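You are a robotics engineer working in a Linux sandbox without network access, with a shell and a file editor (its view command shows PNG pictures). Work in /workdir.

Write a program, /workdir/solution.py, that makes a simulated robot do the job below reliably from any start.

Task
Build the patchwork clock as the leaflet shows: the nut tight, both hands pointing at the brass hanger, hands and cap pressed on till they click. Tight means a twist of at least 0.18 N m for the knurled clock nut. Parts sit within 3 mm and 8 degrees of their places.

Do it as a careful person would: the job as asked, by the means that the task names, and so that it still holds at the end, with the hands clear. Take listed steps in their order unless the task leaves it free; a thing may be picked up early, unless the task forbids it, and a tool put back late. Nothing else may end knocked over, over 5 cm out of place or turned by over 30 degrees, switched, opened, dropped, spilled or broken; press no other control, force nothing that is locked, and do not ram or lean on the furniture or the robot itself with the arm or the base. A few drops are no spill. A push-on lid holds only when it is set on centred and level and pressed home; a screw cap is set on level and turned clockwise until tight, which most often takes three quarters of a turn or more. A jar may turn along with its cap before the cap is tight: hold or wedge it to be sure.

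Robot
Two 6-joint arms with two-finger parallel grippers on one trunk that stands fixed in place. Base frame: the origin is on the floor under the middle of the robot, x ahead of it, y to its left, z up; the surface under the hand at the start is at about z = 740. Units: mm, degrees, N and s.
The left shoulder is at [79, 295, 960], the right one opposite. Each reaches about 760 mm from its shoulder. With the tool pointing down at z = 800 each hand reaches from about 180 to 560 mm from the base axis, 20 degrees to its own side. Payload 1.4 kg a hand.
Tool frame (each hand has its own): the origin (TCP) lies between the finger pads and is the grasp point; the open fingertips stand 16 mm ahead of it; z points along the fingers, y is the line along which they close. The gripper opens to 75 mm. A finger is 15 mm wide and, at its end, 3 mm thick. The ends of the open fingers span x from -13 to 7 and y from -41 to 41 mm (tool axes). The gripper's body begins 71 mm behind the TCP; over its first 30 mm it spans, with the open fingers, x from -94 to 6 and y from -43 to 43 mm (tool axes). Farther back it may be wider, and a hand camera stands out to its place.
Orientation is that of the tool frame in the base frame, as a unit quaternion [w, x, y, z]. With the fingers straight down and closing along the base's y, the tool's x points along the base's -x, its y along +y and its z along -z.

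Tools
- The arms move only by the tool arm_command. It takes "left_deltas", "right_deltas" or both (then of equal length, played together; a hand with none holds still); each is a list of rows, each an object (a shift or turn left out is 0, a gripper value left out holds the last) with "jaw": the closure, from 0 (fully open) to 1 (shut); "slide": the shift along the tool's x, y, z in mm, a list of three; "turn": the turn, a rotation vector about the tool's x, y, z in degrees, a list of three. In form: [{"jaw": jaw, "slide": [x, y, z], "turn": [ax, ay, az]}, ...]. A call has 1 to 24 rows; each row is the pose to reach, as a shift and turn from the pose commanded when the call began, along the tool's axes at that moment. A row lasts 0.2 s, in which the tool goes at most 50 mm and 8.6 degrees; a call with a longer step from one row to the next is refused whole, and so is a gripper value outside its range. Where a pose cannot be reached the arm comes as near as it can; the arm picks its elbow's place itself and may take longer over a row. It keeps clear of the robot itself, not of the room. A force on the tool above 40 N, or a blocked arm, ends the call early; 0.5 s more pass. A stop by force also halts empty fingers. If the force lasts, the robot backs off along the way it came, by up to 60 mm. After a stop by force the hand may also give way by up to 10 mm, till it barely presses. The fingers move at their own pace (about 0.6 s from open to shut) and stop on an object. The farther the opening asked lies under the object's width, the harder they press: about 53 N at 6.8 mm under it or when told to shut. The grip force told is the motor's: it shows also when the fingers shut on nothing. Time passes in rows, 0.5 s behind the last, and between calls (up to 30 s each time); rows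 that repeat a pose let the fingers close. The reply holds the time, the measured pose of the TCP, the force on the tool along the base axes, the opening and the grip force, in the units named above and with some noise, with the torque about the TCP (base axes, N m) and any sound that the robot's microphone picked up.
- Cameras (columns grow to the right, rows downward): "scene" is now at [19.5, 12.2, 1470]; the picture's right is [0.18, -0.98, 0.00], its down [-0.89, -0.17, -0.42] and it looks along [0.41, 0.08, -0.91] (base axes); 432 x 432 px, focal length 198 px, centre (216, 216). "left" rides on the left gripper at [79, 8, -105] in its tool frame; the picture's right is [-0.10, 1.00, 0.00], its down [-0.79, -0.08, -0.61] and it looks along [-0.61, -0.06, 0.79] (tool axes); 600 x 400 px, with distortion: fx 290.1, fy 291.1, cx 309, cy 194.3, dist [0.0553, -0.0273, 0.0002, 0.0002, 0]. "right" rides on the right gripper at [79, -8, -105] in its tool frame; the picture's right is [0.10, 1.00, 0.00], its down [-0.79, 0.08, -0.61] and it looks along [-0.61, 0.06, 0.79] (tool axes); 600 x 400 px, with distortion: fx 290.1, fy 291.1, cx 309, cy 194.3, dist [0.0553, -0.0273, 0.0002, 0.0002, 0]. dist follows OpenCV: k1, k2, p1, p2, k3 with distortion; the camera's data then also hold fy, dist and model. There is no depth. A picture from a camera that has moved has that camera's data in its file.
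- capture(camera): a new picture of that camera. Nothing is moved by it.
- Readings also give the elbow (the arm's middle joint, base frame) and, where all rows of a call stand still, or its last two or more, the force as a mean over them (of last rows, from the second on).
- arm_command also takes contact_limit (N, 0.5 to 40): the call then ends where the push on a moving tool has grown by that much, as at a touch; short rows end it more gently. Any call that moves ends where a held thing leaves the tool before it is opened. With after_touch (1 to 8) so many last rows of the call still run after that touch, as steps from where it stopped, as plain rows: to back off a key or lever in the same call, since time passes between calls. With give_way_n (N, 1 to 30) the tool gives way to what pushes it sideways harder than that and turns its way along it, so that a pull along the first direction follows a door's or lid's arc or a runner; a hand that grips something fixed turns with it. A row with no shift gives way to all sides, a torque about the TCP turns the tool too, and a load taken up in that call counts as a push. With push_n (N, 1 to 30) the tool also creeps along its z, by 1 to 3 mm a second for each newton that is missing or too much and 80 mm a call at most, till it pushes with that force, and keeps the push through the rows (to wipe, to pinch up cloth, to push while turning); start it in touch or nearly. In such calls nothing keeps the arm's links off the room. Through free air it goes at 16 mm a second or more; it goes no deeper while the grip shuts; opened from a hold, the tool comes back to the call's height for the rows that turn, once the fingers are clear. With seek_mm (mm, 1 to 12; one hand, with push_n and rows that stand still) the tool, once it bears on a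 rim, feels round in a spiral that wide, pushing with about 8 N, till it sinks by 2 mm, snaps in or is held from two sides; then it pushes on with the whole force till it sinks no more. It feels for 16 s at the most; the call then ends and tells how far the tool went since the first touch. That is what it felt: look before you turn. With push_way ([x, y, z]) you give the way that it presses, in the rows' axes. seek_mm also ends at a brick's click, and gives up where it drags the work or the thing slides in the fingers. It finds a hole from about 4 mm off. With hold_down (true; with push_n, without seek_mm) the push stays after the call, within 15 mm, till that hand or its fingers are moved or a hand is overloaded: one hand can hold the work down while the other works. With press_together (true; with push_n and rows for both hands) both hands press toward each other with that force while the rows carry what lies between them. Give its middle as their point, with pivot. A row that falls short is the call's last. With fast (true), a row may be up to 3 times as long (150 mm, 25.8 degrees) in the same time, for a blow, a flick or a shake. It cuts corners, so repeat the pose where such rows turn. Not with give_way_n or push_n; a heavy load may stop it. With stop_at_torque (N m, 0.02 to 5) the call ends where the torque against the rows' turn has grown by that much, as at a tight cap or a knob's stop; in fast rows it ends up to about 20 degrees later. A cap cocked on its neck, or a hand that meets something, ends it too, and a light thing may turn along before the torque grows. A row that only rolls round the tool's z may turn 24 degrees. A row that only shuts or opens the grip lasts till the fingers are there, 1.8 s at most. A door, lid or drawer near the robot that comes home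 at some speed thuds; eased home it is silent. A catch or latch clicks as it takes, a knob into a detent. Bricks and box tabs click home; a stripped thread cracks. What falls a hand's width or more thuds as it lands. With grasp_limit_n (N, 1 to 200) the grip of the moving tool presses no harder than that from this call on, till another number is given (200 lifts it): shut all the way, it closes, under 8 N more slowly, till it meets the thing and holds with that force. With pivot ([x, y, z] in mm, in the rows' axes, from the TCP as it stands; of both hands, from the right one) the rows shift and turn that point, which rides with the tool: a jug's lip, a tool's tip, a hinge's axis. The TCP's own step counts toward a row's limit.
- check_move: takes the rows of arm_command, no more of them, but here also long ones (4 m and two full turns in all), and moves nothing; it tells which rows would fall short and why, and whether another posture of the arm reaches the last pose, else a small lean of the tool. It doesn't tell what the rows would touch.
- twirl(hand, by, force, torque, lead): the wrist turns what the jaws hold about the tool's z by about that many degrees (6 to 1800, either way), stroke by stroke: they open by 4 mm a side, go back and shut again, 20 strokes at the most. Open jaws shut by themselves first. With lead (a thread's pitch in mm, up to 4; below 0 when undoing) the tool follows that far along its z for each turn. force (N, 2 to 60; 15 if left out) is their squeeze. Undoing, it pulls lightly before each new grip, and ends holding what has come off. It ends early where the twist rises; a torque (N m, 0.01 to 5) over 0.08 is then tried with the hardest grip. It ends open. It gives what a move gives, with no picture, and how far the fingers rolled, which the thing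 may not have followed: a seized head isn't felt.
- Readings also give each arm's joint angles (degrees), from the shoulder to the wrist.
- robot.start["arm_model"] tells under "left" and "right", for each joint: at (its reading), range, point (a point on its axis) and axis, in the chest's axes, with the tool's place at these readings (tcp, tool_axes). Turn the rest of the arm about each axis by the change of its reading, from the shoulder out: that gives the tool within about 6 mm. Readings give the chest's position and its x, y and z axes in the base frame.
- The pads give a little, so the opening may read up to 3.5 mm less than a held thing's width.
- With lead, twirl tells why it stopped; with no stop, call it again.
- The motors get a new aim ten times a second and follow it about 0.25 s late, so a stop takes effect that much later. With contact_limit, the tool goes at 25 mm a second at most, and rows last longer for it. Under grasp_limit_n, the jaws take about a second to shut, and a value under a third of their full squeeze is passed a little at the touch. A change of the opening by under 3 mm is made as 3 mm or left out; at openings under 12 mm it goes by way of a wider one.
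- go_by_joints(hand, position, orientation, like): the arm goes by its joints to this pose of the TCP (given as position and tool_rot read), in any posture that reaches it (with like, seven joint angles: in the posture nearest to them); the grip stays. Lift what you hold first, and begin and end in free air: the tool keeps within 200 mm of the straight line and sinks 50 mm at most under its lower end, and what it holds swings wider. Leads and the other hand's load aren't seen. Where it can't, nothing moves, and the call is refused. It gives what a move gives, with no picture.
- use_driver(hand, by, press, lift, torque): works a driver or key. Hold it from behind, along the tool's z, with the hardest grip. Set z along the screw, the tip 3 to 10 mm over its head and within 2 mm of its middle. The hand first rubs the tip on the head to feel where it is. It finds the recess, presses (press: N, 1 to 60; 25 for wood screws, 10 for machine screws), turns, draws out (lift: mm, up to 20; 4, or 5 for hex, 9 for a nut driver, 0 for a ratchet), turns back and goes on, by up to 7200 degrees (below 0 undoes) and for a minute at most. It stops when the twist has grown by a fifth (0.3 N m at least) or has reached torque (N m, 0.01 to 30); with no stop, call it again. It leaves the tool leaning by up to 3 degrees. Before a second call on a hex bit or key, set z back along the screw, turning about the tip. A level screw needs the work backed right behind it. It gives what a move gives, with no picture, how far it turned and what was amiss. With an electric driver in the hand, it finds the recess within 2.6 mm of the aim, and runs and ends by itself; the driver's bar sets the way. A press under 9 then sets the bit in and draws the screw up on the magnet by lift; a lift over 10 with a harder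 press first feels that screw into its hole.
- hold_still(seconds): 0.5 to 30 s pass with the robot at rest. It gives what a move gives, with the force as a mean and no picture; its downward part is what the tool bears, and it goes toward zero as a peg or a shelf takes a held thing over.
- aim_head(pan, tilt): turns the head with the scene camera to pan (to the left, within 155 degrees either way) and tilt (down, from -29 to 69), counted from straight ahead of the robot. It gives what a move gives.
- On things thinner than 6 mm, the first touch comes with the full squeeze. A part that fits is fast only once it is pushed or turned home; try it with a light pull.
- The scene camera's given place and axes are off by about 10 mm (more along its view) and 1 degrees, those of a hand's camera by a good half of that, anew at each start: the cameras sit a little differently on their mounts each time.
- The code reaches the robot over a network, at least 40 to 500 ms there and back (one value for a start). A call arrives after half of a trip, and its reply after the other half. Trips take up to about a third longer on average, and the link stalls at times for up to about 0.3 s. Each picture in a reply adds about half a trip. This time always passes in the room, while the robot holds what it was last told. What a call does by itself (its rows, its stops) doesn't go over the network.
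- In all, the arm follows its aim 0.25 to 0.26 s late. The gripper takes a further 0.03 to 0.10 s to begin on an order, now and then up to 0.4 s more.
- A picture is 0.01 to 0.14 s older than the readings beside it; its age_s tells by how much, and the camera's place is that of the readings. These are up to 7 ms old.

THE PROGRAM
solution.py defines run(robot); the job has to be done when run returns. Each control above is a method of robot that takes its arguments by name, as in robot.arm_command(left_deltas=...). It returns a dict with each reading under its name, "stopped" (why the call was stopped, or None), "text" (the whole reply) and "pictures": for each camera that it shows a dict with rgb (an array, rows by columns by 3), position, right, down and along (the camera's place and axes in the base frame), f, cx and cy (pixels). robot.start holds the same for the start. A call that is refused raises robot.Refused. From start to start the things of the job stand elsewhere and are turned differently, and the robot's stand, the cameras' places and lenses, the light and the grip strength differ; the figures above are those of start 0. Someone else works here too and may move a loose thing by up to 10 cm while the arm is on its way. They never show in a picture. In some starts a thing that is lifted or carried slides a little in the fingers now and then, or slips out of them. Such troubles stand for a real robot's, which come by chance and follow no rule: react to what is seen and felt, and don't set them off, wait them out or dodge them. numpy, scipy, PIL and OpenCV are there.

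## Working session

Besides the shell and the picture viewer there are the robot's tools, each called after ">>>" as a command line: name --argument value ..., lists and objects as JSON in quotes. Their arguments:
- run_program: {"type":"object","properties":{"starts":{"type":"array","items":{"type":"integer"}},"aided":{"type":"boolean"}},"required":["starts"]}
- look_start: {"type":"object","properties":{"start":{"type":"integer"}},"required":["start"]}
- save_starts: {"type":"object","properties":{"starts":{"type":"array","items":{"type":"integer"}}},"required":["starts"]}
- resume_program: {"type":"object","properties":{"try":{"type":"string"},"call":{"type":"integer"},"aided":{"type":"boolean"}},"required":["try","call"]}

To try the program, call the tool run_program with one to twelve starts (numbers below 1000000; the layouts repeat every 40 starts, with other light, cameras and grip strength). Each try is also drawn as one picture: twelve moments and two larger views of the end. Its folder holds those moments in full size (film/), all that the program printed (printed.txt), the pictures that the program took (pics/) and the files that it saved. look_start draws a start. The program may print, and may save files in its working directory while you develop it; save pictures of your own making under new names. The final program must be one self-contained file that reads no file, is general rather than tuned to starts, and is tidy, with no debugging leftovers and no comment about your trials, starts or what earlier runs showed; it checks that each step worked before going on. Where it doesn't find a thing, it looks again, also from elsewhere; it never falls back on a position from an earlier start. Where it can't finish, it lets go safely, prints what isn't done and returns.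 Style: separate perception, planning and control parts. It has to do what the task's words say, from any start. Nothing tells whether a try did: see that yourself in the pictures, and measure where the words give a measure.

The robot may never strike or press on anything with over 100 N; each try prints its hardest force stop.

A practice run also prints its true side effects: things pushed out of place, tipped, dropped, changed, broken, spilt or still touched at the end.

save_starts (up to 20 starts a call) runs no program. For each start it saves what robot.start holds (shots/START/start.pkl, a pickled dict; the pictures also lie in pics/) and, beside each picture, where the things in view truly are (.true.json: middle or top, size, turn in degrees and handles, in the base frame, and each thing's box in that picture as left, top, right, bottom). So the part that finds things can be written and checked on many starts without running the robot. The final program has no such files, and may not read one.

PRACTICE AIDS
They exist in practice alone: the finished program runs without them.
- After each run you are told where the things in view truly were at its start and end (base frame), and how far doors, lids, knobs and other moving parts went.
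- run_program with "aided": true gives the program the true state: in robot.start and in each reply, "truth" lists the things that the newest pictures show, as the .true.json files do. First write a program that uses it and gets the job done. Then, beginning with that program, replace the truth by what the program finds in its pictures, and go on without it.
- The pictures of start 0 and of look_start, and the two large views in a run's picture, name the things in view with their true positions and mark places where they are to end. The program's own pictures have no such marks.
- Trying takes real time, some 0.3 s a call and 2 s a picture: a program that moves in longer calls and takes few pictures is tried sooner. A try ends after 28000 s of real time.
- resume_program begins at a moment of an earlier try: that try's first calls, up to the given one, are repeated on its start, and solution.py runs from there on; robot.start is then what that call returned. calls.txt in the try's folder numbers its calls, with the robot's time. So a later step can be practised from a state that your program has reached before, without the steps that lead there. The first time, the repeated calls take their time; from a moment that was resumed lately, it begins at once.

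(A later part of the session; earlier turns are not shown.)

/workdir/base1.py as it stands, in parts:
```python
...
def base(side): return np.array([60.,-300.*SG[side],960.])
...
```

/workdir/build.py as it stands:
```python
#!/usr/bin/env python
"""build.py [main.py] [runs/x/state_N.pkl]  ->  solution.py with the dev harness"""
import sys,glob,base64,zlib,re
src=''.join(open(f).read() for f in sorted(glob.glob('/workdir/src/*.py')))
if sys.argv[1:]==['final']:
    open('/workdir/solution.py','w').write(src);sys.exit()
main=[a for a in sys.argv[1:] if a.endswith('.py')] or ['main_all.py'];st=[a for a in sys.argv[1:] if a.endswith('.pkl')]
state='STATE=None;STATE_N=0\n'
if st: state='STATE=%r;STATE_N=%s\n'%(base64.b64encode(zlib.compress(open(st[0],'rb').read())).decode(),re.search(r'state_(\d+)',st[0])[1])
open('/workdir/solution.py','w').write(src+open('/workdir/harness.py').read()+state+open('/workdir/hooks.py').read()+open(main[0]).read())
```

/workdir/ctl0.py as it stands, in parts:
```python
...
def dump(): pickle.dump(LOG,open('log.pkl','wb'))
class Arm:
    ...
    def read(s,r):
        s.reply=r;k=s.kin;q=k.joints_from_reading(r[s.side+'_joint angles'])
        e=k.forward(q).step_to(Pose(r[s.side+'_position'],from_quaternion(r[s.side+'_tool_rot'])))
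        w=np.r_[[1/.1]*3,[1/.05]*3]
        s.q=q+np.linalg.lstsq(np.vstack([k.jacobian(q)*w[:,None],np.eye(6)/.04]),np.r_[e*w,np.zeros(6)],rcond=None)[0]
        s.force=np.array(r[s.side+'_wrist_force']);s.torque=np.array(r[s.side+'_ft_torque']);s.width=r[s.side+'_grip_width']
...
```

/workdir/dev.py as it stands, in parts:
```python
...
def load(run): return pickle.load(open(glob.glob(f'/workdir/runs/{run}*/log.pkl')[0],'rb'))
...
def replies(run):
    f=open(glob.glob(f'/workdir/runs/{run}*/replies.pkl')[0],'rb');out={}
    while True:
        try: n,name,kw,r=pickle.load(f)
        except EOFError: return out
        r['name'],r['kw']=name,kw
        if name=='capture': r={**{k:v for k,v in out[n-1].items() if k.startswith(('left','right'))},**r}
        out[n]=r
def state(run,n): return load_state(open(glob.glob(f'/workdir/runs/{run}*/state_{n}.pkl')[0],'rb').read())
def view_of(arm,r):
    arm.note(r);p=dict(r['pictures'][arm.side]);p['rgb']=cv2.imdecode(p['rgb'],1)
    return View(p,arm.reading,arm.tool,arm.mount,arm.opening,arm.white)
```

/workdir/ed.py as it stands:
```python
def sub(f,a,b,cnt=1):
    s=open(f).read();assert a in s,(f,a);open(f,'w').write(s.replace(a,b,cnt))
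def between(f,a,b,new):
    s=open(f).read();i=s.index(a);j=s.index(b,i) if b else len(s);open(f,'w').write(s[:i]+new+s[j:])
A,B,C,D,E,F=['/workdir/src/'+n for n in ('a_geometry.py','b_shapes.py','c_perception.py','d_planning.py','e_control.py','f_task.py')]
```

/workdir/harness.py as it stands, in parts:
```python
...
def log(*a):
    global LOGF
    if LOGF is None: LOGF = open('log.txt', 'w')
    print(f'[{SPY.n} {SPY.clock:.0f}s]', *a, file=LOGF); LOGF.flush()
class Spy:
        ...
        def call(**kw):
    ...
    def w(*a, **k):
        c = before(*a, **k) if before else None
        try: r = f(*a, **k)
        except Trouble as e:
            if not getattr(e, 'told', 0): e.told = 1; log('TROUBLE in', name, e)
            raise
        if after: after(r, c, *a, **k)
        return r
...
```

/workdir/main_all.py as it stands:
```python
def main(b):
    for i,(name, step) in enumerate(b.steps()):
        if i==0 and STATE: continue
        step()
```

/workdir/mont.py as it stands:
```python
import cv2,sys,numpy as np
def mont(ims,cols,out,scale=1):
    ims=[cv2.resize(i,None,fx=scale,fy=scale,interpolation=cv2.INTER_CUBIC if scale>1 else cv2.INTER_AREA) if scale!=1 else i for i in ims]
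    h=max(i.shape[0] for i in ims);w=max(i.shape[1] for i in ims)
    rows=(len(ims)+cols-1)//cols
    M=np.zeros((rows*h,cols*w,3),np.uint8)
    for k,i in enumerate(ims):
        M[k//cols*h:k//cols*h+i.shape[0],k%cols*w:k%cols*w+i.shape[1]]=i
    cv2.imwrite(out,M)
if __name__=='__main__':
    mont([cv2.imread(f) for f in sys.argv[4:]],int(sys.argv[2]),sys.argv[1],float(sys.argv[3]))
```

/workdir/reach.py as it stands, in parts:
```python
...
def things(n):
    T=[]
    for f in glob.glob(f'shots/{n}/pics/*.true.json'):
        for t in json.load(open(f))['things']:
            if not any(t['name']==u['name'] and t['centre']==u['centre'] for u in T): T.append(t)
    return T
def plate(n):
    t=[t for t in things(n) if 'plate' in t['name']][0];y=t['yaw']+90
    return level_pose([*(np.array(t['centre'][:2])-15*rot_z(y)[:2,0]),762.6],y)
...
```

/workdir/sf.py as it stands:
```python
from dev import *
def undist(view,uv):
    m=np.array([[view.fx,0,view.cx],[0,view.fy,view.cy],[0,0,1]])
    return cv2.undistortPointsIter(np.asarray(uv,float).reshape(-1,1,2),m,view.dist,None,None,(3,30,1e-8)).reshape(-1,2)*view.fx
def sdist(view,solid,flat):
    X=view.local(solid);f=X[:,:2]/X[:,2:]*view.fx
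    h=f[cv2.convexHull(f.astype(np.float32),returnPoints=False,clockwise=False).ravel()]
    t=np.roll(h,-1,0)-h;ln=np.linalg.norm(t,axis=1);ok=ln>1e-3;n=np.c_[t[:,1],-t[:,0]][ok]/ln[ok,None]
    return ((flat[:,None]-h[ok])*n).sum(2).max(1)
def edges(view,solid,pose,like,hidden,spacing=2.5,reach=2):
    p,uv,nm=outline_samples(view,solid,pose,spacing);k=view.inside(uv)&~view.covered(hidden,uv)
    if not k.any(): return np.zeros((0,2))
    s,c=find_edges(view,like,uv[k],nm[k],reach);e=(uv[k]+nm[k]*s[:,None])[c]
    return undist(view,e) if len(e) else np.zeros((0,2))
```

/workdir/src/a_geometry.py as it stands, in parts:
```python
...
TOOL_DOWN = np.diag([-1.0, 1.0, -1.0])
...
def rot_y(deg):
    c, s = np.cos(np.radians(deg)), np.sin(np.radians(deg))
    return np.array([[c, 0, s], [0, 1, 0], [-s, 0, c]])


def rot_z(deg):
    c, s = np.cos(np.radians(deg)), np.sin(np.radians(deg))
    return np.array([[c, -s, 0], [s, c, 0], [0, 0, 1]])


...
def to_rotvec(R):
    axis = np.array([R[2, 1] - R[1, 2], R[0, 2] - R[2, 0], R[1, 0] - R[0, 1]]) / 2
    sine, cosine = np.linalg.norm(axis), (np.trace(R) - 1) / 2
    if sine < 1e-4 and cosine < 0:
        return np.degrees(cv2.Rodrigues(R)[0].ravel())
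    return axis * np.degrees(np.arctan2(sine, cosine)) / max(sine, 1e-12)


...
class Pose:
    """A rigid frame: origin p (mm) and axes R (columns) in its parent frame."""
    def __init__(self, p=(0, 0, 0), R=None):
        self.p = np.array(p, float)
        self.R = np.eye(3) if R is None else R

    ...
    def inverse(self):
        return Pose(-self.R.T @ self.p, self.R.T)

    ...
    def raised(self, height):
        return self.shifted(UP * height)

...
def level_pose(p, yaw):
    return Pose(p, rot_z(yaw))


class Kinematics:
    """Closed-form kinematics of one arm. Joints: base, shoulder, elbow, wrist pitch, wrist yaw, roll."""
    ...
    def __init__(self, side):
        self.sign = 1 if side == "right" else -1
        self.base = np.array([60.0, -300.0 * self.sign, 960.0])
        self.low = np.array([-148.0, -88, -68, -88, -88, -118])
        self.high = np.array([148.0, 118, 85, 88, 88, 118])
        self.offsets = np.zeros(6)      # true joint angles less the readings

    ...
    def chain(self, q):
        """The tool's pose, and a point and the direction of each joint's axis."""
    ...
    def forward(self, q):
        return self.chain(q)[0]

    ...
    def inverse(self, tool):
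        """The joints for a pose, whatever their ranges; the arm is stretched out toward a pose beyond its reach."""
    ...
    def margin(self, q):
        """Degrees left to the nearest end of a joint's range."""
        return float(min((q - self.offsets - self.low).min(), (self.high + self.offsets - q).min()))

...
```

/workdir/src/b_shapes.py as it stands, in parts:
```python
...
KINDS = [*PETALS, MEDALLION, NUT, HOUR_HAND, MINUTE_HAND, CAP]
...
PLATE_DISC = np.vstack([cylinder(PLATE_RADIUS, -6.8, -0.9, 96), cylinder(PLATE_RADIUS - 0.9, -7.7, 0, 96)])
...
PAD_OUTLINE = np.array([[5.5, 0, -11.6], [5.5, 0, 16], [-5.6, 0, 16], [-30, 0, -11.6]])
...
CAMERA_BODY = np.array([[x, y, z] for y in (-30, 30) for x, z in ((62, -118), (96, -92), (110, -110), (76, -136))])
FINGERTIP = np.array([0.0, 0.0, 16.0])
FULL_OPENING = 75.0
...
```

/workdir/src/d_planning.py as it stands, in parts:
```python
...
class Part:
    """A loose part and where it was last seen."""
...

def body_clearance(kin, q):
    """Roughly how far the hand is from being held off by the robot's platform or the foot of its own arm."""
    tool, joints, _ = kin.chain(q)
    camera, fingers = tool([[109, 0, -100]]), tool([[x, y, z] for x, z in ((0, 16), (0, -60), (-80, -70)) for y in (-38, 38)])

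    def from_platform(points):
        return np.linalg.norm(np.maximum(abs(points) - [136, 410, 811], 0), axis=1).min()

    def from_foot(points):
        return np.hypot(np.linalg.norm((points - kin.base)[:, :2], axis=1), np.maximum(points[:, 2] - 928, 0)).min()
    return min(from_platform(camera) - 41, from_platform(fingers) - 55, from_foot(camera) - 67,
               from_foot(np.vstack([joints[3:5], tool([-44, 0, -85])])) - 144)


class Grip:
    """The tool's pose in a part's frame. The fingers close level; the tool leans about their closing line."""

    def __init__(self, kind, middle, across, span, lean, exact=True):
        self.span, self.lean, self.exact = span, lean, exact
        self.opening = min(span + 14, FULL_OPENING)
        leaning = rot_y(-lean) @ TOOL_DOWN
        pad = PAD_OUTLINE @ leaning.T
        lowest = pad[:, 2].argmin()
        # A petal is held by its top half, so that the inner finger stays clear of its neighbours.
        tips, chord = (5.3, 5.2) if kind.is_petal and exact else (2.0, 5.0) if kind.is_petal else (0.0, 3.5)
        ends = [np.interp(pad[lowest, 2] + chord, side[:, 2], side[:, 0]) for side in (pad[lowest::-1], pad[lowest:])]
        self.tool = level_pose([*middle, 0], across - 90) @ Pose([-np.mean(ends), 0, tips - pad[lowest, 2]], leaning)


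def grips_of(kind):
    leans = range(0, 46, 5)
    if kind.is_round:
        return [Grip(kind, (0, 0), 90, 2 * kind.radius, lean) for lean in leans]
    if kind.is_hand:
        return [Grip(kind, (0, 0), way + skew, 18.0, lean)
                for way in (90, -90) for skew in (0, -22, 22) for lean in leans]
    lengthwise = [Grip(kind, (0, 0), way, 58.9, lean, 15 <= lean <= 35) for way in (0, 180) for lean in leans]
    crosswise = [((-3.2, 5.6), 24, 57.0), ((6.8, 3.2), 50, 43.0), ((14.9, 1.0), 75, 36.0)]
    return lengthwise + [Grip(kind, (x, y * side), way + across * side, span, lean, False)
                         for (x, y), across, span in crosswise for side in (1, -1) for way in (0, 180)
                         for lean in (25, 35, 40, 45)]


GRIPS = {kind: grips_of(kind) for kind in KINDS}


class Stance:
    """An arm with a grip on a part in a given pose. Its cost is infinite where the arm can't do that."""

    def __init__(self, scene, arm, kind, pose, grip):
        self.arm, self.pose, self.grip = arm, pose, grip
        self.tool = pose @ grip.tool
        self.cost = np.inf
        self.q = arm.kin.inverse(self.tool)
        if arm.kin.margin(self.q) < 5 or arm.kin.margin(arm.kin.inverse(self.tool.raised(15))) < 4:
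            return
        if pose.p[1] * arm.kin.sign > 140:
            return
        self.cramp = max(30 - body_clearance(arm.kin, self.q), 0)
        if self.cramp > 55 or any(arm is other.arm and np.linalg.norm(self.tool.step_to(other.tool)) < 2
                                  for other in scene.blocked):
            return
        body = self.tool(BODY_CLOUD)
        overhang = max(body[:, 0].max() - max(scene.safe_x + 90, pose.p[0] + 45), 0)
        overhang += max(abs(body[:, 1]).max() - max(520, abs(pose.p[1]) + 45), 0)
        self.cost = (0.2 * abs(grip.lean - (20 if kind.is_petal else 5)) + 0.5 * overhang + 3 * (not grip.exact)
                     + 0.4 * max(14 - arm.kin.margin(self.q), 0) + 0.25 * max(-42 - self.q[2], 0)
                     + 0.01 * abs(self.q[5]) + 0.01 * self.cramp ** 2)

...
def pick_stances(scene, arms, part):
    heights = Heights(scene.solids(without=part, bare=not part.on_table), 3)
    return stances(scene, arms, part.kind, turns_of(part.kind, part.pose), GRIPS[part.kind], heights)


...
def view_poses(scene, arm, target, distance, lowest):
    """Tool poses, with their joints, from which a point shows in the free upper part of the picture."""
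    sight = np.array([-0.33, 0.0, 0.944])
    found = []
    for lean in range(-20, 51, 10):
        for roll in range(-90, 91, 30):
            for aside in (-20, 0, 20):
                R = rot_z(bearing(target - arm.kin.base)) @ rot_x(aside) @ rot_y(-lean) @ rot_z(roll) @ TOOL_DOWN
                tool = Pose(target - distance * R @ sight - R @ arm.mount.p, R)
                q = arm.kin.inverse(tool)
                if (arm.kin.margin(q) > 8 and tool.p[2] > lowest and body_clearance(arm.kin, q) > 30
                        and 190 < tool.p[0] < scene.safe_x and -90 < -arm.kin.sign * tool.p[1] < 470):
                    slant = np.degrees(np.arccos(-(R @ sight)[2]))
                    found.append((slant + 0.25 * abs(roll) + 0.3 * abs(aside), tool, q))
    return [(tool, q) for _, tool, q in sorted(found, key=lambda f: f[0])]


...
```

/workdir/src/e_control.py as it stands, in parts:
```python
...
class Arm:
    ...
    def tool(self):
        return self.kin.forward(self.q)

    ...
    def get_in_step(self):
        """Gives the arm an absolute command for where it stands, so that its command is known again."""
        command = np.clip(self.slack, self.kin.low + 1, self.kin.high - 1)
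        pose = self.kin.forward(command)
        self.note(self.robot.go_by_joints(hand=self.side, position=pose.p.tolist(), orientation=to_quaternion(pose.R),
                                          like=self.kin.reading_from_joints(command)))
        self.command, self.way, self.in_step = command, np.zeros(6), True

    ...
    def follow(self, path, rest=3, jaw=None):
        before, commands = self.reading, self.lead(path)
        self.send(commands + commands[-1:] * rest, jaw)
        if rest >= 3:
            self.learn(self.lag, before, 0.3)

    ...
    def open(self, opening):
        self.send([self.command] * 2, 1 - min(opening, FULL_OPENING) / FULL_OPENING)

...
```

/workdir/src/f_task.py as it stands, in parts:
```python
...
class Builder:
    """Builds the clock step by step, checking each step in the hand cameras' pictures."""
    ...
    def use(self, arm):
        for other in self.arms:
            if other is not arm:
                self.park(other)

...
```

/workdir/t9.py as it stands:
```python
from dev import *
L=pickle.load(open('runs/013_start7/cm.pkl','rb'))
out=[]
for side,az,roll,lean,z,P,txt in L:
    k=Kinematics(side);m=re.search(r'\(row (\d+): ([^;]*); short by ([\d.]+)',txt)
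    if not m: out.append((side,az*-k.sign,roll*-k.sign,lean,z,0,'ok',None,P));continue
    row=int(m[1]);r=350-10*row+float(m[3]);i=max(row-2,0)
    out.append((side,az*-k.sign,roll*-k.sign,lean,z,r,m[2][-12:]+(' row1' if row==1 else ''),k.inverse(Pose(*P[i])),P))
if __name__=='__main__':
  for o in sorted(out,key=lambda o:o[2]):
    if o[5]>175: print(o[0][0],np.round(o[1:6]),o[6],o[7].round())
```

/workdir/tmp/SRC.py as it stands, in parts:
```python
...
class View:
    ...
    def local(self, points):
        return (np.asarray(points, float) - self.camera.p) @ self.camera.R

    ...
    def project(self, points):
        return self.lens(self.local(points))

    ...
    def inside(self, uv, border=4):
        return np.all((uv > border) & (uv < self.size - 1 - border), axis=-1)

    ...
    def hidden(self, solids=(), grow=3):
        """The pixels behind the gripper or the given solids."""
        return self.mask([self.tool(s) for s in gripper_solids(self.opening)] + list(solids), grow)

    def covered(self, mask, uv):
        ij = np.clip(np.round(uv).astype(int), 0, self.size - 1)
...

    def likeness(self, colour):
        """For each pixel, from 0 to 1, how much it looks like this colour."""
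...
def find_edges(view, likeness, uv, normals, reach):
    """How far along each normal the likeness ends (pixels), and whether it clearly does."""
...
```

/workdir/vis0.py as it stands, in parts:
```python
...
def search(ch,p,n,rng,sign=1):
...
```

```bash
cd /workdir; sed -n '/PLAN/,$p' runs/014_start7/log.txt | grep "PLAN\|on seat\|sink\|SEATED\|TROUBLE\|TEXT\|can_reach\|squeeze" | cut -c1-200 | head -120
```

```text
[68 156s] PLAN ('red petal', 'left', 'lean', 20, 'exact', True, 'cramp 0', 'from', array([370.11, 248.96, 740.  ]), 'to', array([332.6 ,  79.08, 763.5 ]), 'seat', 'q', array([ -6.,  24.,  41.,  13., -
[78 190s]  squeeze 58.1
[83 199s]  on seat [ 0.79 -1.32 29.21] rv[-2.9   0.47  0.46] TRUE [ 0.5 -1.  29. ] -0 tilt 4
[85 202s]  on seat [ 0.66  1.24 15.35] rv[-0.27  0.39 -0.33] TRUE [ 0.5  1.  15. ] -1 tilt 2
[93 216s]  on seat [-0.93  1.24  7.8 ] rv[-0.01  0.31  0.28] TRUE [-1.5  1.   7. ] -1 tilt 1
[95 218s]  on seat [-0.7   0.72  7.79] rv[0.27 0.1  0.06] TRUE [-0.5 -0.   7. ] -1 tilt 1
[96 220s]   sink left 1.08 [0.49 0.22 2.06] rv[ 0.01 -0.4  -0.08]
[102 228s]  SEATED True
[102 228s] PLAN ('red petal', 'left', 'lean', 20, 'exact', True, 'cramp 46', 'from', array([213.06, 328.85, 740.  ]), 'to', array([439.35,  78.07, 763.5 ]), 'seat', 'q', array([ 18.,   5.,  68.,  25.,
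[103 228s]   TEXT check_move None left hand would fall short: row 3, 4 (row 3: the arm would meet the robot's body; short by 19.0 mm and 0.0 degrees; no clear posture reaches the last pose from here; 
[103 228s]   can_reach False
[103 228s] PLAN ('red petal', 'left', 'lean', 15, 'exact', True, 'cramp 46', 'from', array([213.06, 328.85, 740.  ]), 'to', array([439.35,  78.07, 763.5 ]), 'seat', 'q', array([ 12.,   3.,  70.,  22.,
[104 228s]   TEXT check_move None left hand would fall short: row 3, 4 (row 3: the arm would meet the robot's body; short by 20.0 mm and 0.0 degrees; no clear posture reaches the last pose from here; 
[104 228s]   can_reach False
[104 228s] PLAN ('red petal', 'left', 'lean', 20, 'exact', True, 'cramp 47', 'from', array([213.06, 328.85, 740.  ]), 'to', array([ 370., -100.,  740.]), 'RELAY', 'q', array([  3.,  -0.,  73.,  14.,  
[105 228s]   TEXT check_move None left hand would fall short: row 3, 4 (row 3: the arm would meet the robot's body; short by 19.0 mm and 0.0 degrees; no clear posture reaches the last pose from here; 
[105 228s]   can_reach False
[105 228s] PLAN ('red petal', 'left', 'lean', 15, 'exact', True, 'cramp 46', 'from', array([213.06, 328.85, 740.  ]), 'to', array([ 370., -100.,  740.]), 'RELAY', 'q', array([  9.,  -0.,  73.,  14.,  
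[106 228s]   TEXT check_move None left hand would fall short: row 3, 4 (row 3: the arm would meet the robot's body; short by 17.0 mm and 0.0 degrees; no clear posture reaches the last pose from here; 
[106 228s]   can_reach False
[106 228s] PLAN ('red petal', 'left', 'lean', 25, 'exact', True, 'cramp 48', 'from', array([213.06, 328.85, 740.  ]), 'to', array([ 390., -100.,  740.]), 'RELAY', 'q', array([ -3.,   1.,  73.,  16.,  
[107 228s]   TEXT check_move None left hand would fall short: row 3, 4 (row 3: the arm would meet the robot's body; short by 20.0 mm and 0.0 degrees; no clear posture reaches the last pose from here; 
[107 228s]   can_reach False
[107 228s] PLAN ('red petal', 'left', 'lean', 30, 'exact', True, 'cramp 48', 'from', array([213.06, 328.85, 740.  ]), 'to', array([ 390., -100.,  740.]), 'RELAY', 'q', array([ -8.,   3.,  72.,  17.,  
[108 228s]   TEXT check_move None left hand would fall short: row 3, 4 (row 3: the arm would meet the robot's body; short by 20.0 mm and 0.0 degrees; no clear posture reaches the last pose from here; 
[108 228s]   can_reach False
[108 228s] PLAN ('red petal', 'left', 'lean', 10, 'exact', False, 'cramp 46', 'from', array([213.06, 328.85, 740.  ]), 'to', array([ 370., -100.,  740.]), 'RELAY', 'q', array([  7.,   3.,  72.,  18., 
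[109 228s]   TEXT check_move None left hand would fall short: row 3, 4 (row 3: the arm would meet the robot's body; short by 22.0 mm and 0.0 degrees; no clear posture reaches the last pose from here; 
[109 228s]   can_reach False
[109 228s] PLAN ('red petal', 'left', 'lean', 35, 'exact', True, 'cramp 49', 'from', array([213.06, 328.85, 740.  ]), 'to', array([ 390., -100.,  740.]), 'RELAY', 'q', array([ -14.,    6.,   71.,   20
[110 228s]   TEXT check_move None left hand would fall short: row 3, 4 (row 3: the arm would meet the robot's body; short by 22.0 mm and 0.0 degrees; no clear posture reaches the last pose from here; 
[110 228s]   can_reach False
[110 228s] PLAN ('red petal', 'left', 'lean', 10, 'exact', False, 'cramp 46', 'from', array([213.06, 328.85, 740.  ]), 'to', array([ 370., -100.,  740.]), 'RELAY', 'q', array([ 15.,   2.,  72.,  12., 
[111 228s]   TEXT check_move None left hand would fall short: row 3, 4 (row 3: the arm would meet the robot's body; short by 16.0 mm and 0.0 degrees; no clear posture reaches the last pose from here; 
[111 228s]   can_reach False
[111 228s] PLAN ('red petal', 'left', 'lean', 5, 'exact', False, 'cramp 46', 'from', array([213.06, 328.85, 740.  ]), 'to', array([ 370., -100.,  740.]), 'RELAY', 'q', array([ 20.,   5.,  71.,  13.,  
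[112 228s]   TEXT check_move None left hand would fall short: row 3, 4 (row 3: the arm would meet the robot's body; short by 14.0 mm and 0.0 degrees; no clear posture reaches the last pose from here; 
[112 228s]   can_reach False
[112 228s] PLAN ('red petal', 'left', 'lean', 5, 'exact', False, 'cramp 46', 'from', array([213.06, 328.85, 740.  ]), 'to', array([370., 260., 740.]), 'RELAY', 'q', array([ 1.,  3., 73., 15., -5., 95.
[113 228s]   TEXT check_move None left hand would fall short: row 3, 4 (row 3: the arm would meet the robot's body; short by 25.0 mm and 0.0 degrees; no clear posture reaches the last pose from here; 
[113 228s]   can_reach False
[113 228s] PLAN ('red petal', 'left', 'lean', 25, 'exact', False, 'cramp 50', 'from', array([213.06, 328.85, 740.  ]), 'to', array([ 370., -120.,  740.]), 'RELAY', 'q', array([ 23.,  -1.,  77.,   4., 
[114 228s]   TEXT check_move None left hand would fall short: row 2, 3, 4 (row 2: the arm would meet the robot's body; short by 7.0 mm and 0.0 degrees; no clear posture reaches the last pose from here
[114 228s]   can_reach False
[114 228s] PLAN ('red petal', 'left', 'lean', 0, 'exact', False, 'cramp 46', 'from', array([213.06, 328.85, 740.  ]), 'to', array([ 370., -100.,  740.]), 'RELAY', 'q', array([ 24.,   7.,  69.,  14.,  
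[115 228s]   TEXT check_move None left hand would fall short: row 3, 4 (row 3: the arm would meet the robot's body; short by 14.0 mm and 0.0 degrees; no clear posture reaches the last pose from here; 
[115 228s]   can_reach False
[115 228s] PLAN ('red petal', 'left', 'lean', 0, 'exact', False, 'cramp 47', 'from', array([213.06, 328.85, 740.  ]), 'to', array([370., 260., 740.]), 'RELAY', 'q', array([-5.,  4., 73., 13.,  0., 89.
[116 228s]   TEXT check_move None left hand would fall short: row 3, 4 (row 3: the arm would meet the robot's body; short by 26.0 mm and 0.0 degrees; no clear posture reaches the last pose from here; 
[116 228s]   can_reach False
[116 228s] PLAN ('red petal', 'left', 'lean', 40, 'exact', False, 'cramp 49', 'from', array([213.06, 328.85, 740.  ]), 'to', array([ 390., -100.,  740.]), 'RELAY', 'q', array([ -19.,   12.,   69.,   2
[117 228s]   TEXT check_move None left hand would fall short: row 3, 4 (row 3: the arm would meet the robot's body; short by 23.0 mm and 0.0 degrees; no clear posture reaches the last pose from here)
[117 228s]   can_reach False
[117 228s] PLAN None 0.0s
```

```bash
cd /workdir && cat > main2.py <<'EOF'
def main(b):
    rng=np.random.default_rng(1);out=[]
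    arm=b.arms[0];o=b.arms[1];o.get_in_step();o.follow([o.kin.inverse(Pose([250,-380,930],TOOL_DOWN))])
    arm.get_in_step()
    arm.follow([arm.kin.inverse(Pose([380,280,880],TOOL_DOWN))])
    org=arm.kin.forward(arm.command).inverse()
    while len(out)<520:
        y=rng.uniform(-20,560);roll=rng.uniform(-150,150);lean=rng.uniform(-32,35);z=rng.choice([740,740,745,762,790]);jaw=rng.choice([0,0.35,0.7])
        Rm=rot_z(roll)@rot_y(-lean)@TOOL_DOWN
        P=[Pose([x,y,z],Rm)@Pose([0,0,-16]) for x in range(330,149,-10)]
        if min(arm.kin.margin(arm.kin.inverse(P[i])) for i in (0,6,12))<2: continue
        rows=[{'jaw':float(jaw),'slide':(org@p).p.tolist(),'turn':to_rotvec((org@p).R).tolist()} for p in P]
        try: r=SPY.robot.check_move(left_deltas=rows);txt=r['text']
        except SPY.Refused as e: txt='REFUSED '+str(e)
        out.append((y,roll,lean,z,jaw,[(p.p,p.R) for p in P],txt))
    pickle.dump(out,open('cm.pkl','wb'))
EOF
./build.py main2.py
```

```text
(no output)
```

>>> run_program --starts '[7]' --aided true

```text
start 7: the program ran to its end; ended at 112 s after 524 calls; force stops 0; side effects: none; picture: runs/015_start7/film.png
truly, at the start (base frame, mm): clock back plate middle [395.0, 75.0, 777.0], turned -90.0 degrees; red fabric petal middle [364.0, 242.0, 746.0], turned 121.0 degrees; yellow fabric petal middle [265.0, 241.0, 746.0], turned 11.0 degrees; green fabric petal middle [308.0, -185.0, 746.0], turned -2.0 degrees; blue fabric petal middle [214.0, 539.0, 746.0], turned -158.0 degrees; purple fabric petal middle [196.0, 109.0, 746.0], turned 51.0 degrees; pink fabric petal middle [557.0, -175.0, 746.0], turned 39.0 degrees; red fabric petal middle [211.0, 321.0, 746.0], turned -95.0 degrees; yellow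 fabric petal middle [456.0, -434.0, 746.0], turned -57.0 degrees; green fabric petal middle [435.0, 480.0, 746.0], turned 29.0 degrees; blue fabric petal middle [291.0, -73.0, 746.0], turned -45.0 degrees; purple fabric petal middle [575.0, -289.0, 746.0], turned 53.0 degrees; pink fabric petal middle [255.0, 430.0, 746.0], turned -141.0 degrees; centre medallion middle [413.0, 385.0, 744.0], turned -135.0 degrees; knurled clock nut middle [319.0, 345.0, 744.0], turned -4.0 degrees; short hour hand middle [230.0, -236.0, 743.0], turned -57.0 degrees
truly, at the end (base frame, mm): clock back plate middle [395.0, 75.0, 777.0], turned -90.0 degrees; red fabric petal middle [364.0, 242.0, 746.0], turned 121.0 degrees; yellow fabric petal middle [265.0, 241.0, 746.0], turned 11.0 degrees; green fabric petal middle [308.0, -185.0, 746.0], turned -2.0 degrees; purple fabric petal middle [196.0, 109.0, 746.0], turned 51.0 degrees; pink fabric petal middle [557.0, -175.0, 746.0], turned 39.0 degrees; red fabric petal middle [211.0, 321.0, 746.0], turned -95.0 degrees; yellow fabric petal middle [456.0, -434.0, 746.0], turned -57.0 degrees; green fabric petal middle [435.0, 480.0, 746.0], turned 29.0 degrees; blue fabric petal middle [291.0, -73.0, 746.0], turned -45.0 degrees; purple fabric petal middle [575.0, -289.0, 746.0], turned 53.0 degrees; pink fabric petal middle [255.0, 430.0, 746.0], turned -141.0 degrees; centre medallion middle [413.0, 385.0, 744.0], turned -135.0 degrees; knurled clock nut middle [319.0, 345.0, 744.0], turned -4.0 degrees; short hour hand middle [230.0, -236.0, 743.0], turned -57.0 degrees; long minute hand middle [311.0, -327.0, 743.0], turned 115.0 degrees
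calls 4 clock 9.7 cpu 2
```

```bash
cd /workdir && cat > t12.py <<'EOF'
from dev import *
L=pickle.load(open('runs/015_start7/cm.pkl','rb'));k=Kinematics('left');D=[]
for y,roll,lean,z,jaw,P,txt in L:
    m=re.search(r'\(row (\d+): ([^;]*); short by ([\d.]+)',txt)
    if not m: D.append((y,roll,lean,z,jaw,150,'ok',None));continue
    row=int(m[1]);x=340-10*row+float(m[3]);T=Pose([x,y,z],P[0][1])@Pose([0,0,-16])
    D.append((y,roll,lean,z,jaw,x,'row1' if row==1 else m[2][-4:],T))
if __name__=='__main__':
    import collections;print(collections.Counter(d[6] for d in D))
    import matplotlib;matplotlib.use('Agg');import matplotlib.pyplot as plt
    A=np.array([d[:6] for d in D if d[6] in('body','ok')]);f,ax=plt.subplots(2,2,figsize=(14,9))
    s=A[:,3]<750
    for a,(i,j) in zip(ax.ravel(),((0,2),(1,2),(2,1),(4,1))): c=a.scatter(A[s,i],A[s,5],c=A[s,j],cmap='jet',s=12);plt.colorbar(c,ax=a);a.set_xlabel('y roll lean z jaw'.split()[i]+' colour '+'y roll lean z jaw'.split()[j]);a.grid()
    plt.tight_layout();plt.savefig('tmp/a.png',dpi=80)
EOF
python t12.py
```

```text
Counter({'body': 466, 'ok': 54})Traceback (most recent call last):
  File "/workdir/t12.py", line 10, in <module>
    import matplotlib;matplotlib.use('Agg');import matplotlib.pyplot as plt
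    ^^^^^^^^^^^^^^^^^
ModuleNotFoundError: No module named 'matplotlib'
```

```bash
cd /workdir && cat > t13.py <<'EOF'
from t12 import *
import t9
T_=[];JAW=[];OK=[]
for d in D:
    if d[6]=='body': T_.append(d[7]);JAW.append(d[4])
n1=len(T_)
for side,az,roll,lean,z,r,why,q,P in t9.out:
    if 'body' not in why or 'row1' in why: continue
    kk=Kinematics(side);p0,Rm=P[0];u=(p0-kk.base)*[1,1,0];u/=np.linalg.norm(u);T=Pose(np.r_[kk.base[:2],z]+u*r,Rm)
    if side=='right': M=np.diag([1,-1,1.]);T=Pose(M@T.p,M@T.R@M)
    if k.margin(k.inverse(T))>1: T_.append(T);JAW.append(0)
Pp=np.array([T.p for T in T_]);Rr=np.array([T.R for T in T_]);J4=np.array([k.chain(k.inverse(T))[1][3] for T in T_]);JAW=np.array(JAW)
def W(p): return Pp+Rr@np.array(p,float)
def terms(x):
    bx,by,bz,b0,ftop,fx=x[:6];S=x[6:].reshape(-1,5)
    def box(p): return np.linalg.norm(np.maximum(np.c_[p[:,0]-bx,abs(p[:,1])-by,np.maximum(p[:,2]-bz,b0-p[:,2])],0),axis=1)
    def col(p): return np.hypot(np.hypot(p[:,0]-fx,p[:,1]-300),np.maximum(p[:,2]-ftop,0))
    o=[]
    for sx,sy,sz,rb,rc in S:
        pts=[W([sx,s*sy,sz]) for s in (1,-1)]
        o+=[np.minimum(*[box(p) for p in pts])-rb,np.minimum(*[col(p) for p in pts])-rc]
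    return np.array(o).T
if __name__=='__main__':
  x0=np.r_[136,410,811,700,928,60, 105,5,-105,41,67, 0,30,10,45,60, -10,38,-60,55,80, -75,38,-70,55,80, -44,5,-120,60,130]
  best=None;rng=np.random.default_rng(0)
  for t in range(8):
    r=least_squares(lambda x:np.r_[terms(x).min(1),(x-x0)/25],x0+rng.normal(size=len(x0))*12*(t>0),loss='soft_l1',f_scale=2)
    if best is None or r.cost<best.cost: best=r
  x=best.x;print(x[:6].round(),'\n',x[6:].reshape(-1,5).round());E=terms(x);e=E.min(1);print(np.percentile(e,[0,2,10,50,90,98,100]),np.bincount(E.argmin(1)))
  for j in (0,.35,.7): print(j,e[:n1][JAW[:n1]==j].mean())
  B=np.array([d[:6] for d in D if d[6] in('body','ok') and d[3]<750])
  for lo,hi in ((-20,80),(80,200),(200,400),(400,480),(480,560)):
    s=B[(B[:,0]>lo)&(B[:,0]<hi)];s=s[s[:,5].argsort()];print(lo,hi,len(s),[tuple(int(v) for v in a[[5,0,1,2]]) for a in s[:9]])
EOF
python t13.py
```

```text
[195. 461. 943. 700. 955.  54.] 
 [[ 108.    0.  -91.    0.   48.]
 [ -18.   26.   -1.    0.   62.]
 [   5.   54.  -44.    0.   73.]
 [ -72.   45.  -67.    0.   92.]
 [ -55.   -0. -111.    3.  136.]]
[-0.03 -0.   -0.   -0.   -0.   -0.    0.06] [266   1 107   0  78   0 160   0   2]
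0 -0.0004989084002685022
0.35 -0.0004898200077660273
0.7 -0.0009634604195608576
-20 80 50 [(158, 24, -3, -17), (169, 57, -5, -8), (179, 2, 8, -1), (181, 7, -4, 3), (182, 57, -29, -18), (184, 36, 16, -3), (192, 65, 39, -18), (192, -14, -18, 1), (196, 10, -26, -1)]
80 200 66 [(150, 106, 0, -25), (150, 92, 1, -23), (150, 169, 0, -20), (155, 195, -6, -23), (169, 184, -10, -14), (170, 80, 27, -31), (172, 94, -6, -6), (174, 160, 9, -7), (186, 115, -29, -13)]
200 400 106 [(162, 283, 11, -22), (166, 261, -15, -22), (168, 303, 16, -21), (170, 356, 25, -27), (173, 285, 19, -17), (175, 218, 5, -6), (175, 317, -29, -26), (176, 363, 30, -26), (180, 226, 4, -5)]
400 480 47 [(150, 478, 112, -18), (150, 454, 118, -28), (150, 427, 17, -26), (150, 477, 125, -30), (154, 458, -2, -20), (161, 467, -9, -21), (161, 469, 7, -5), (171, 413, -17, -17), (194, 428, 56, 3)]
480 560 25 [(150, 517, 36, -24), (150, 515, 49, -21), (150, 494, 70, -4), (150, 540, 147, -29), (150, 514, 84, -24), (150, 522, 120, 15), (150, 516, 92, -3), (150, 516, 120, 1), (150, 509, 81, -24)]
```

```bash
cd /workdir && python - <<'EOF'
s=open('t13.py').read()
s=s.replace("def box(p): return np.linalg.norm(np.maximum(np.c_[p[:,0]-bx,abs(p[:,1])-by,np.maximum(p[:,2]-bz,b0-p[:,2])],0),axis=1)","def box(p):\n        d=np.c_[p[:,0]-bx,abs(p[:,1])-by,np.maximum(p[:,2]-bz,b0-p[:,2])];return np.linalg.norm(np.maximum(d,0),axis=1)+np.minimum(d.max(1),0)")
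s=s.replace("x0=np.r_[136,410,811,700,928,60, 105,5,-105,41,67, 0,30,10,45,60, -10,38,-60,55,80, -75,38,-70,55,80, -44,5,-120,60,130]","x0=np.r_[136,410,811,760,928,60, 105,5,-105,41,67, 0,30,10,45,60, -10,60,-70,45,80, -75,60,-70,45,80, -44,5,-120,60,130]")
open('t13.py','w').write(s)
EOF
python t13.py | head -12
```

```text
[157. 427. 854. 793. 975.  64.] 
 [[  95.  -12. -122.   15.   58.]
 [  -6.   34.   -0.   25.   60.]
 [  -1.   53.  -54.   19.   77.]
 [ -85.   50.  -59.   22.   80.]
 [ -42.   16.  -65.   57.  112.]]
[-19.16 -10.67  -3.03  -0.01   2.77   8.61  15.8 ] [114  38  53   0 245  11 100   0  51   2]
0 -0.20215340677056384
0.35 -0.5439471234292201
0.7 -0.3187427481773304
-20 80 50 [(158, 24, -3, -17), (169, 57, -5, -8), (179, 2, 8, -1), (181, 7, -4, 3), (182, 57, -29, -18), (184, 36, 16, -3), (192, 65, 39, -18), (192, -14, -18, 1), (196, 10, -26, -1)]
80 200 66 [(150, 106, 0, -25), (150, 92, 1, -23), (150, 169, 0, -20), (155, 195, -6, -23), (169, 184, -10, -14), (170, 80, 27, -31), (172, 94, -6, -6), (174, 160, 9, -7), (186, 115, -29, -13)]
```

```bash
cd /workdir && python - <<'EOF'
from ed import *
between(D,"def body_clearance(","class Grip:",'''def body_clearance(kin, q):
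    """Roughly how far the hand is from being held off by the robot's platform or by the foot of its own arm."""
    centres = kin.forward(q - kin.offsets)(HAND_SPHERES[:, :3])
    beyond = abs(centres - PLATFORM_MIDDLE) - PLATFORM_HALF_SIZE
    platform = np.linalg.norm(np.maximum(beyond, 0), axis=1) + np.minimum(beyond.max(1), 0)
    foot = np.hypot(np.linalg.norm((centres - kin.base)[:, :2], axis=1), np.maximum(centres[:, 2] - 975, 0))
    return float(min((platform - HAND_SPHERES[:, 3]).min(), (foot - HAND_SPHERES[:, 4]).min()))


''')
sub(B,"FINGERTIP = ",'''# What the robot keeps apart: points of the hand, each with its least distance to the platform and to the arm's foot.
HAND_SPHERES = np.array([[x, side * y, z, platform, foot] for side in (-1, 1) for x, y, z, platform, foot in (
    (95, 12, -122, 15, 62), (-6, 34, 0, 25, 64), (-1, 53, -54, 19, 81), (-85, 50, -59, 22, 84), (-42, 16, -65, 57, 116))])
PLATFORM_MIDDLE, PLATFORM_HALF_SIZE = np.array([0, 0, 823.5]), np.array([157, 427, 30.5])
FINGERTIP = ''')
sub(D,"self.cramp = max(30 - body_clearance(arm.kin, self.q), 0)\n        if self.cramp > 55","self.cramp = max(20 - min(body_clearance(arm.kin, q) for q in (self.q, above)), 0)\n        if self.cramp > 28")
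sub(D,"        if arm.kin.margin(self.q) < 5 or arm.kin.margin(arm.kin.inverse(self.tool.raised(15))) < 4:\n            return\n        if pose.p[1] * arm.kin.sign > 140:\n            return\n",
"        if arm.kin.margin(self.q) < 5 or pose.p[1] * arm.kin.sign > 140:\n            return\n        above = arm.kin.inverse(self.tool.raised(15))\n        if arm.kin.margin(above) < 4:\n            return\n")
sub(D,"0.01 * self.cramp ** 2","0.03 * self.cramp ** 2")
sub(D,"body_clearance(arm.kin, q) > 30","body_clearance(arm.kin, q) > 25")
between(D,"    def __init__(self, kind, middle, across","        ends = [",'''    def __init__(self, middle, across, span, lean, tips=0.0, exact=True):
        """across: the bearing of the closing line; tips: their height; exact: whether it serves to fit the part."""
        self.span, self.lean, self.tips, self.exact = span, lean, tips, exact
        self.opening = min(span + 14, FULL_OPENING)
        leaning = rot_y(-lean) @ TOOL_DOWN
        pad = PAD_OUTLINE @ leaning.T
        lowest, chord = pad[:, 2].argmin(), 5.0 if span > 30 else 3.5
''')
between(D,"def grips_of(","GRIPS = ",'''def grips_of(kind):
    leans = range(-25, 46, 5)
    if kind.is_round:
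        return [Grip((0, 0), 90, 2 * kind.radius, lean) for lean in leans]
    if kind.is_hand:
        beside_blade = [Grip((0, 0), way + skew, 18.0, lean) for way in (90, -90) for skew in (0, -20, 20) for lean in leans]
        over_blade = [Grip((0, 0), way + skew, 18.0, lean, 2.0, False)
                      for way in (0, 180) for skew in (-45, -22, 0, 22, 45) for lean in (-25, -15, 20, 30, 40, 45)]
        return beside_blade + over_blade
    # To be fitted, a petal is held by its top half, so that the inner finger stays clear of its neighbours.
    lengthwise = [Grip((0, 0), way, 58.9, lean, *((5.3, True) if 15 <= lean <= 35 else (2.0, False)))
                  for way in (0, 180) for lean in leans]
    crosswise = [((-3.2, 5.6), 24, 57.5), ((6.8, 3.2), 50, 43.3), ((14.9, 1.0), 75, 36.3)]
    return lengthwise + [Grip((x, y * side), way + across * side, span, lean, 2.0, False)
                         for (x, y), across, span in crosswise for side in (1, -1) for way in (0, 180)
                         for lean in (-25, -15, 0, 25, 35, 40, 45)]


''')
EOF
cat > t7.py <<'EOF'
from dev import *
import time
from reach import things,plate
class R: pass
def mkb(n):
    r=R();r.start=pickle.load(open(f'shots/{n}/start.pkl','rb'));b=Builder(r);return b
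def fill(b,n):
    b.scene.plate=plate(n);KN={k.name:k for k in KINDS}
    for t in things(n):
        nm=t['name'].replace(' fabric','').replace('centre ','').replace('knurled clock ','').replace('short ','').replace('long ','').replace('clock shaft ','')
        if nm in KN:
            k=KN[nm];p=level_pose([*t['centre'][:2],740],t['yaw']+90)
            if k.is_hand: p=p@Pose([-(k.radius-9)/2,0,0])
            b.scene.loose.append(Part(k,p))
    sc=b.scene;sc.spread=np.float32([part.pose.p[:2] for part in sc.loose] + list(sc.plate(PLATE_DISC)[:, :2]))
if __name__=='__main__':
  for n in range(20):
    b=mkb(n);fill(b,n);out=[]
    for p in b.scene.loose:
        S=pick_stances(b.scene,b.arms,p)
        c=min([s.cramp for s in S],default=99)
        if c>5: out.append('%s%s/%d:%s'%(p.kind.name[:6],p.pose.p[:2].round(),round(p.pose.yaw),'cramp%d'%c if S else 'NONE'))
    print(n,len(b.scene.loose),*out)
EOF
python t7.py
```

```text
0 15
1 15
2 15
3 15
4 15
5 15
6 15
7 15
8 15
9 15
10 15
11 15
12 15
13 15
14 15
15 15 yellow[695. -25.]/-157:NONE
16 15
17 15
18 15
19 15
```

```bash
cd /workdir && ./build.py runs/014_start7/state_102.pkl; cat > lg <<'EOF'
#!/bin/bash
# lg run pattern [from] : filtered log
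f=$(ls -d /workdir/runs/$1*|head -1)/log.txt
awk -F'[[ ]' -v a=${3:-0} -v b=${4:-99999} '($2+0>=a && $2+0<=b) || !/^\[/' $f | grep -E "$2" | sed -E "s/array\(|np.float64\(|'|\)//g; s/ +/ /g" | cut -c1-${W:-170}
EOF
chmod +x lg
```

```text
(no output)
```

>>> resume_program --try "runs/014_start7" --call 102 --aided true

```text
start 7: the program ran to its end; ended at 239 s after 6 calls; force stops 0; side effects: none; picture: runs/016_start7/film.png
truly, at the start (base frame, mm): clock back plate middle [395.0, 75.0, 777.0], turned -90.0 degrees; red fabric petal middle [364.0, 242.0, 746.0], turned 121.0 degrees; yellow fabric petal middle [265.0, 241.0, 746.0], turned 11.0 degrees; green fabric petal middle [308.0, -185.0, 746.0], turned -2.0 degrees; blue fabric petal middle [214.0, 539.0, 746.0], turned -158.0 degrees; purple fabric petal middle [196.0, 109.0, 746.0], turned 51.0 degrees; pink fabric petal middle [557.0, -175.0, 746.0], turned 39.0 degrees; red fabric petal middle [211.0, 321.0, 746.0], turned -95.0 degrees; yellow fabric petal middle [456.0, -434.0, 746.0], turned -57.0 degrees; green fabric petal middle [435.0, 480.0, 746.0], turned 29.0 degrees; blue fabric petal middle [291.0, -73.0, 746.0], turned -45.0 degrees; purple fabric petal middle [575.0, -289.0, 746.0], turned 53.0 degrees; pink fabric petal middle [255.0, 430.0, 746.0], turned -141.0 degrees; centre medallion middle [413.0, 385.0, 744.0], turned -135.0 degrees; knurled clock nut middle [319.0, 345.0, 744.0], turned -4.0 degrees; short hour hand middle [230.0, -236.0, 743.0], turned -57.0 degrees
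truly, at the end (base frame, mm): clock back plate middle [395.0, 75.0, 777.0], turned -90.0 degrees; red fabric petal middle [326.0, 75.0, 770.0], turned 90.0 degrees; yellow fabric petal middle [265.0, 241.0, 746.0], turned 11.0 degrees; green fabric petal middle [308.0, -185.0, 746.0], turned -2.0 degrees; blue fabric petal middle [214.0, 539.0, 746.0], turned -158.0 degrees; purple fabric petal middle [196.0, 109.0, 746.0], turned 51.0 degrees; pink fabric petal middle [557.0, -175.0, 746.0], turned 39.0 degrees; red fabric petal middle [211.0, 321.0, 746.0], turned -95.0 degrees; yellow fabric petal middle [456.0, -434.0, 746.0], turned -57.0 degrees; green fabric petal middle [435.0, 480.0, 746.0], turned 29.0 degrees; blue fabric petal middle [291.0, -73.0, 746.0], turned -45.0 degrees; purple fabric petal middle [575.0, -289.0, 746.0], turned 53.0 degrees; pink fabric petal middle [255.0, 430.0, 746.0], turned -141.0 degrees; centre medallion middle [413.0, 385.0, 744.0], turned -135.0 degrees; short hour hand middle [230.0, -236.0, 743.0], turned -57.0 degrees; long minute hand middle [311.0, -327.0, 743.0], turned 115.0 degrees
Traceback (most recent call last):
  File "solution.py", line 1688, in run
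    main(B)
    ~~~~^^^
  File "solution.py", line 1697, in main
    step()
    ~~~~^^
  File "solution.py", line 1561, in <lambda>
    yield f"the {kind.name}s", lambda: self.mount(kind, PETAL_SEATS[hour::6])
                                       ~~~~~~~~~~^^^^^^^^^^^^^^^^^^^^^^^^^^^^
  File "solution.py", line 1551, in mount
    self.pick(plan.part, plan.start)
    ~~~~~~~~~^^^^^^^^^^^^^^^^^^^^^^^
  File "solution.py", line 1628, in w
    try: r = f(*a, **k)
             ~^^^^^^^^^
  File "solution.py", line 1435, in pick
    raise Trouble(f"the {kind.name} has moved")
<run_path>.Trouble: the red petal has moved

calls 108 clock 238.5 cpu 1
```

```bash
cd /workdir; ./lg 016 "PLAN|on seat|sink|SEATED|TROUBLE|TEXT|can_reach|squeeze" | head -120
```

```text
[102 0s] PLAN (red petal, left, lean, 0, exact, False, cramp 9, from, [213.06, 328.85, 740. ], to, [370., 260., 740.], RELAY, q, [ 4., 14., 60., 16., 0., 23.], [ 2., 32.,
[103 0s] TEXT check_move None every row is in reach
[103 0s] can_reach True
[108 238s] TROUBLE in pick the red petal has moved
```

```bash
cd /workdir && ./lg 016 "^\[" | head -20; cat > show.py <<'EOF'
"""show.py run call[,call..] : pictures side by side"""
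from dev import *
R=replies(sys.argv[1]);ns=[int(n) for n in sys.argv[2].split(',')]
mont([cv2.imdecode(list(R[n]['pictures'].values())[0]['rgb'],1)[...,::-1].copy() for n in ns],min(len(ns),int(sys.argv[4]) if len(sys.argv)>4 else 2),'tmp/a.png',float(sys.argv[3]) if len(sys.argv)>3 else 1)
EOF
python show.py 016 106,108
```

```text
[102 0s] CHECKPOINT 102 plan red petal
[102 0s] PLAN (red petal, left, lean, 0, exact, False, cramp 9, from, [213.06, 328.85, 740. ], to, [370., 260., 740.], RELAY, q, [ 4., 14., 60., 16., 0., 23.], [ 2., 32.,
[103 0s] TEXT check_move None every row is in reach
[103 0s] can_reach True
[103 0s] PICK
[105 236s] travel miss left [ 0.03 -0.64 -0.77 0.17 -0.2 -0.66]
[106 236s] sight [ 2.31 -1.07 -0.59 0. 0. -0.06]
[107 238s] line miss [-1.58 -0.02 -1.17 -0.16 0.42 0.31] F [ 0.66 -1.48 2.82]
[108 238s] fit red petal ag 0.19 n 22 vis 1.00 [ 0.07 -0.77 0.02] [-0.01 -0. 1.15]
[108 238s] TROUBLE in pick the red petal has moved
[108 238s] Traceback (most recent call last:
[108 238s] CHECKPOINT 108 end
```

View /workdir/tmp/a.png

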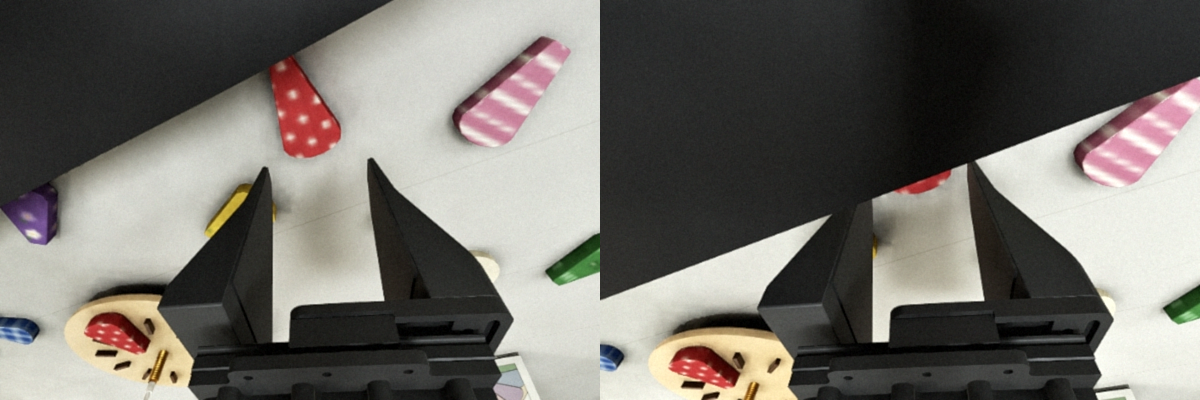

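```bash
cd /workdir && cat > t14.py <<'EOF'
from sf import *
b=state('014',102);V=[]
for run in ('014','016'):
  for n,r in replies(run).items():
    if r['name']=='capture':
        arm=[a for a in b.arms if a.side in r['pictures']][0];V.append((run,n,view_of(arm,r)))
x=np.array([150,840.])
for reach in (25,10,5):
    E=[]
    for run,n,v in V:
        P=np.array([[x[0],y,x[1]] for y in np.arange(-380,381,6.)]);P=P[v.local(P)[:,2]>20]
        if not len(P): continue
        uv=v.project(P);t=v.project(P+[0,.1,0])-uv;t/=np.linalg.norm(t,axis=1,keepdims=True)+1e-9;nm=np.c_[t[:,1],-t[:,0]]
        nm*=np.sign(((v.project(P+[.1,0,0])-uv)*nm).sum(1))[:,None];k=v.inside(uv,10)&~v.covered(v.hidden(grow=12),uv)
        if k.sum()<5 or v.camera.p[2]<x[1]+10: continue
        s,c=find_edges(v,v.likeness('black'),uv[k],nm[k],reach)
        if c.sum()>5: E.append((v,P[k][c],(uv[k]+nm[k]*s[:,None])[c],nm[k][c]))
    f=lambda z:np.concatenate([((v.project(P+[z[0],0,z[1]])-e)*nm).sum(1) for v,P,e,nm in E])
    r=least_squares(f,[0,0],loss='cauchy',f_scale=reach/4);x+=r.x;print(x,len(E),np.median(abs(r.fun)))
EOF
python t14.py
```

```text
[164.47 793.38] 7 0.8568697096276834
[167.81 793.61] 18 1.030041053450455
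[167.83 793.37] 19 0.8890379950353189
```

```bash
cd /workdir && python - <<'EOF'
from t13 import *
x0=np.r_[165,410,793.5,760,928,60, 95,10,-115,60,67, -6,34,0,20,60, 0,50,-60,45,80, -80,50,-65,45,80, -44,10,-100,60,130]
best=None;rng=np.random.default_rng(0);w=np.full(len(x0),25.);w[[0,2,5]]=.02
for t in range(14):
    r=least_squares(lambda x:np.r_[terms(x).min(1),(x-x0)/w],x0+rng.normal(size=len(x0))*w*.6*(t>0),loss='soft_l1',f_scale=2)
    if best is None or r.cost<best.cost: best=r
x=best.x;print(x[:6].round(),'\n',x[6:].reshape(-1,5).round());E=terms(x);e=E.min(1);print(np.percentile(e,[0,2,10,50,90,98,100]),np.bincount(E.argmin(1)))
EOF
```

```text
[165. 442. 794. 845. 903.  60.] 
 [[ 81.  -0. -91.  47.  90.]
 [  3.  80. -29.  40.  51.]
 [  7.  94. -67.  29.  69.]
 [-67. 105. -39.  30.  47.]
 [-65.  10. -66.  65. 111.]]
[-26.02 -16.17  -6.26  -0.14   8.14  21.01  55.96] [101  59 166   0 156  33  53   3  43]
```

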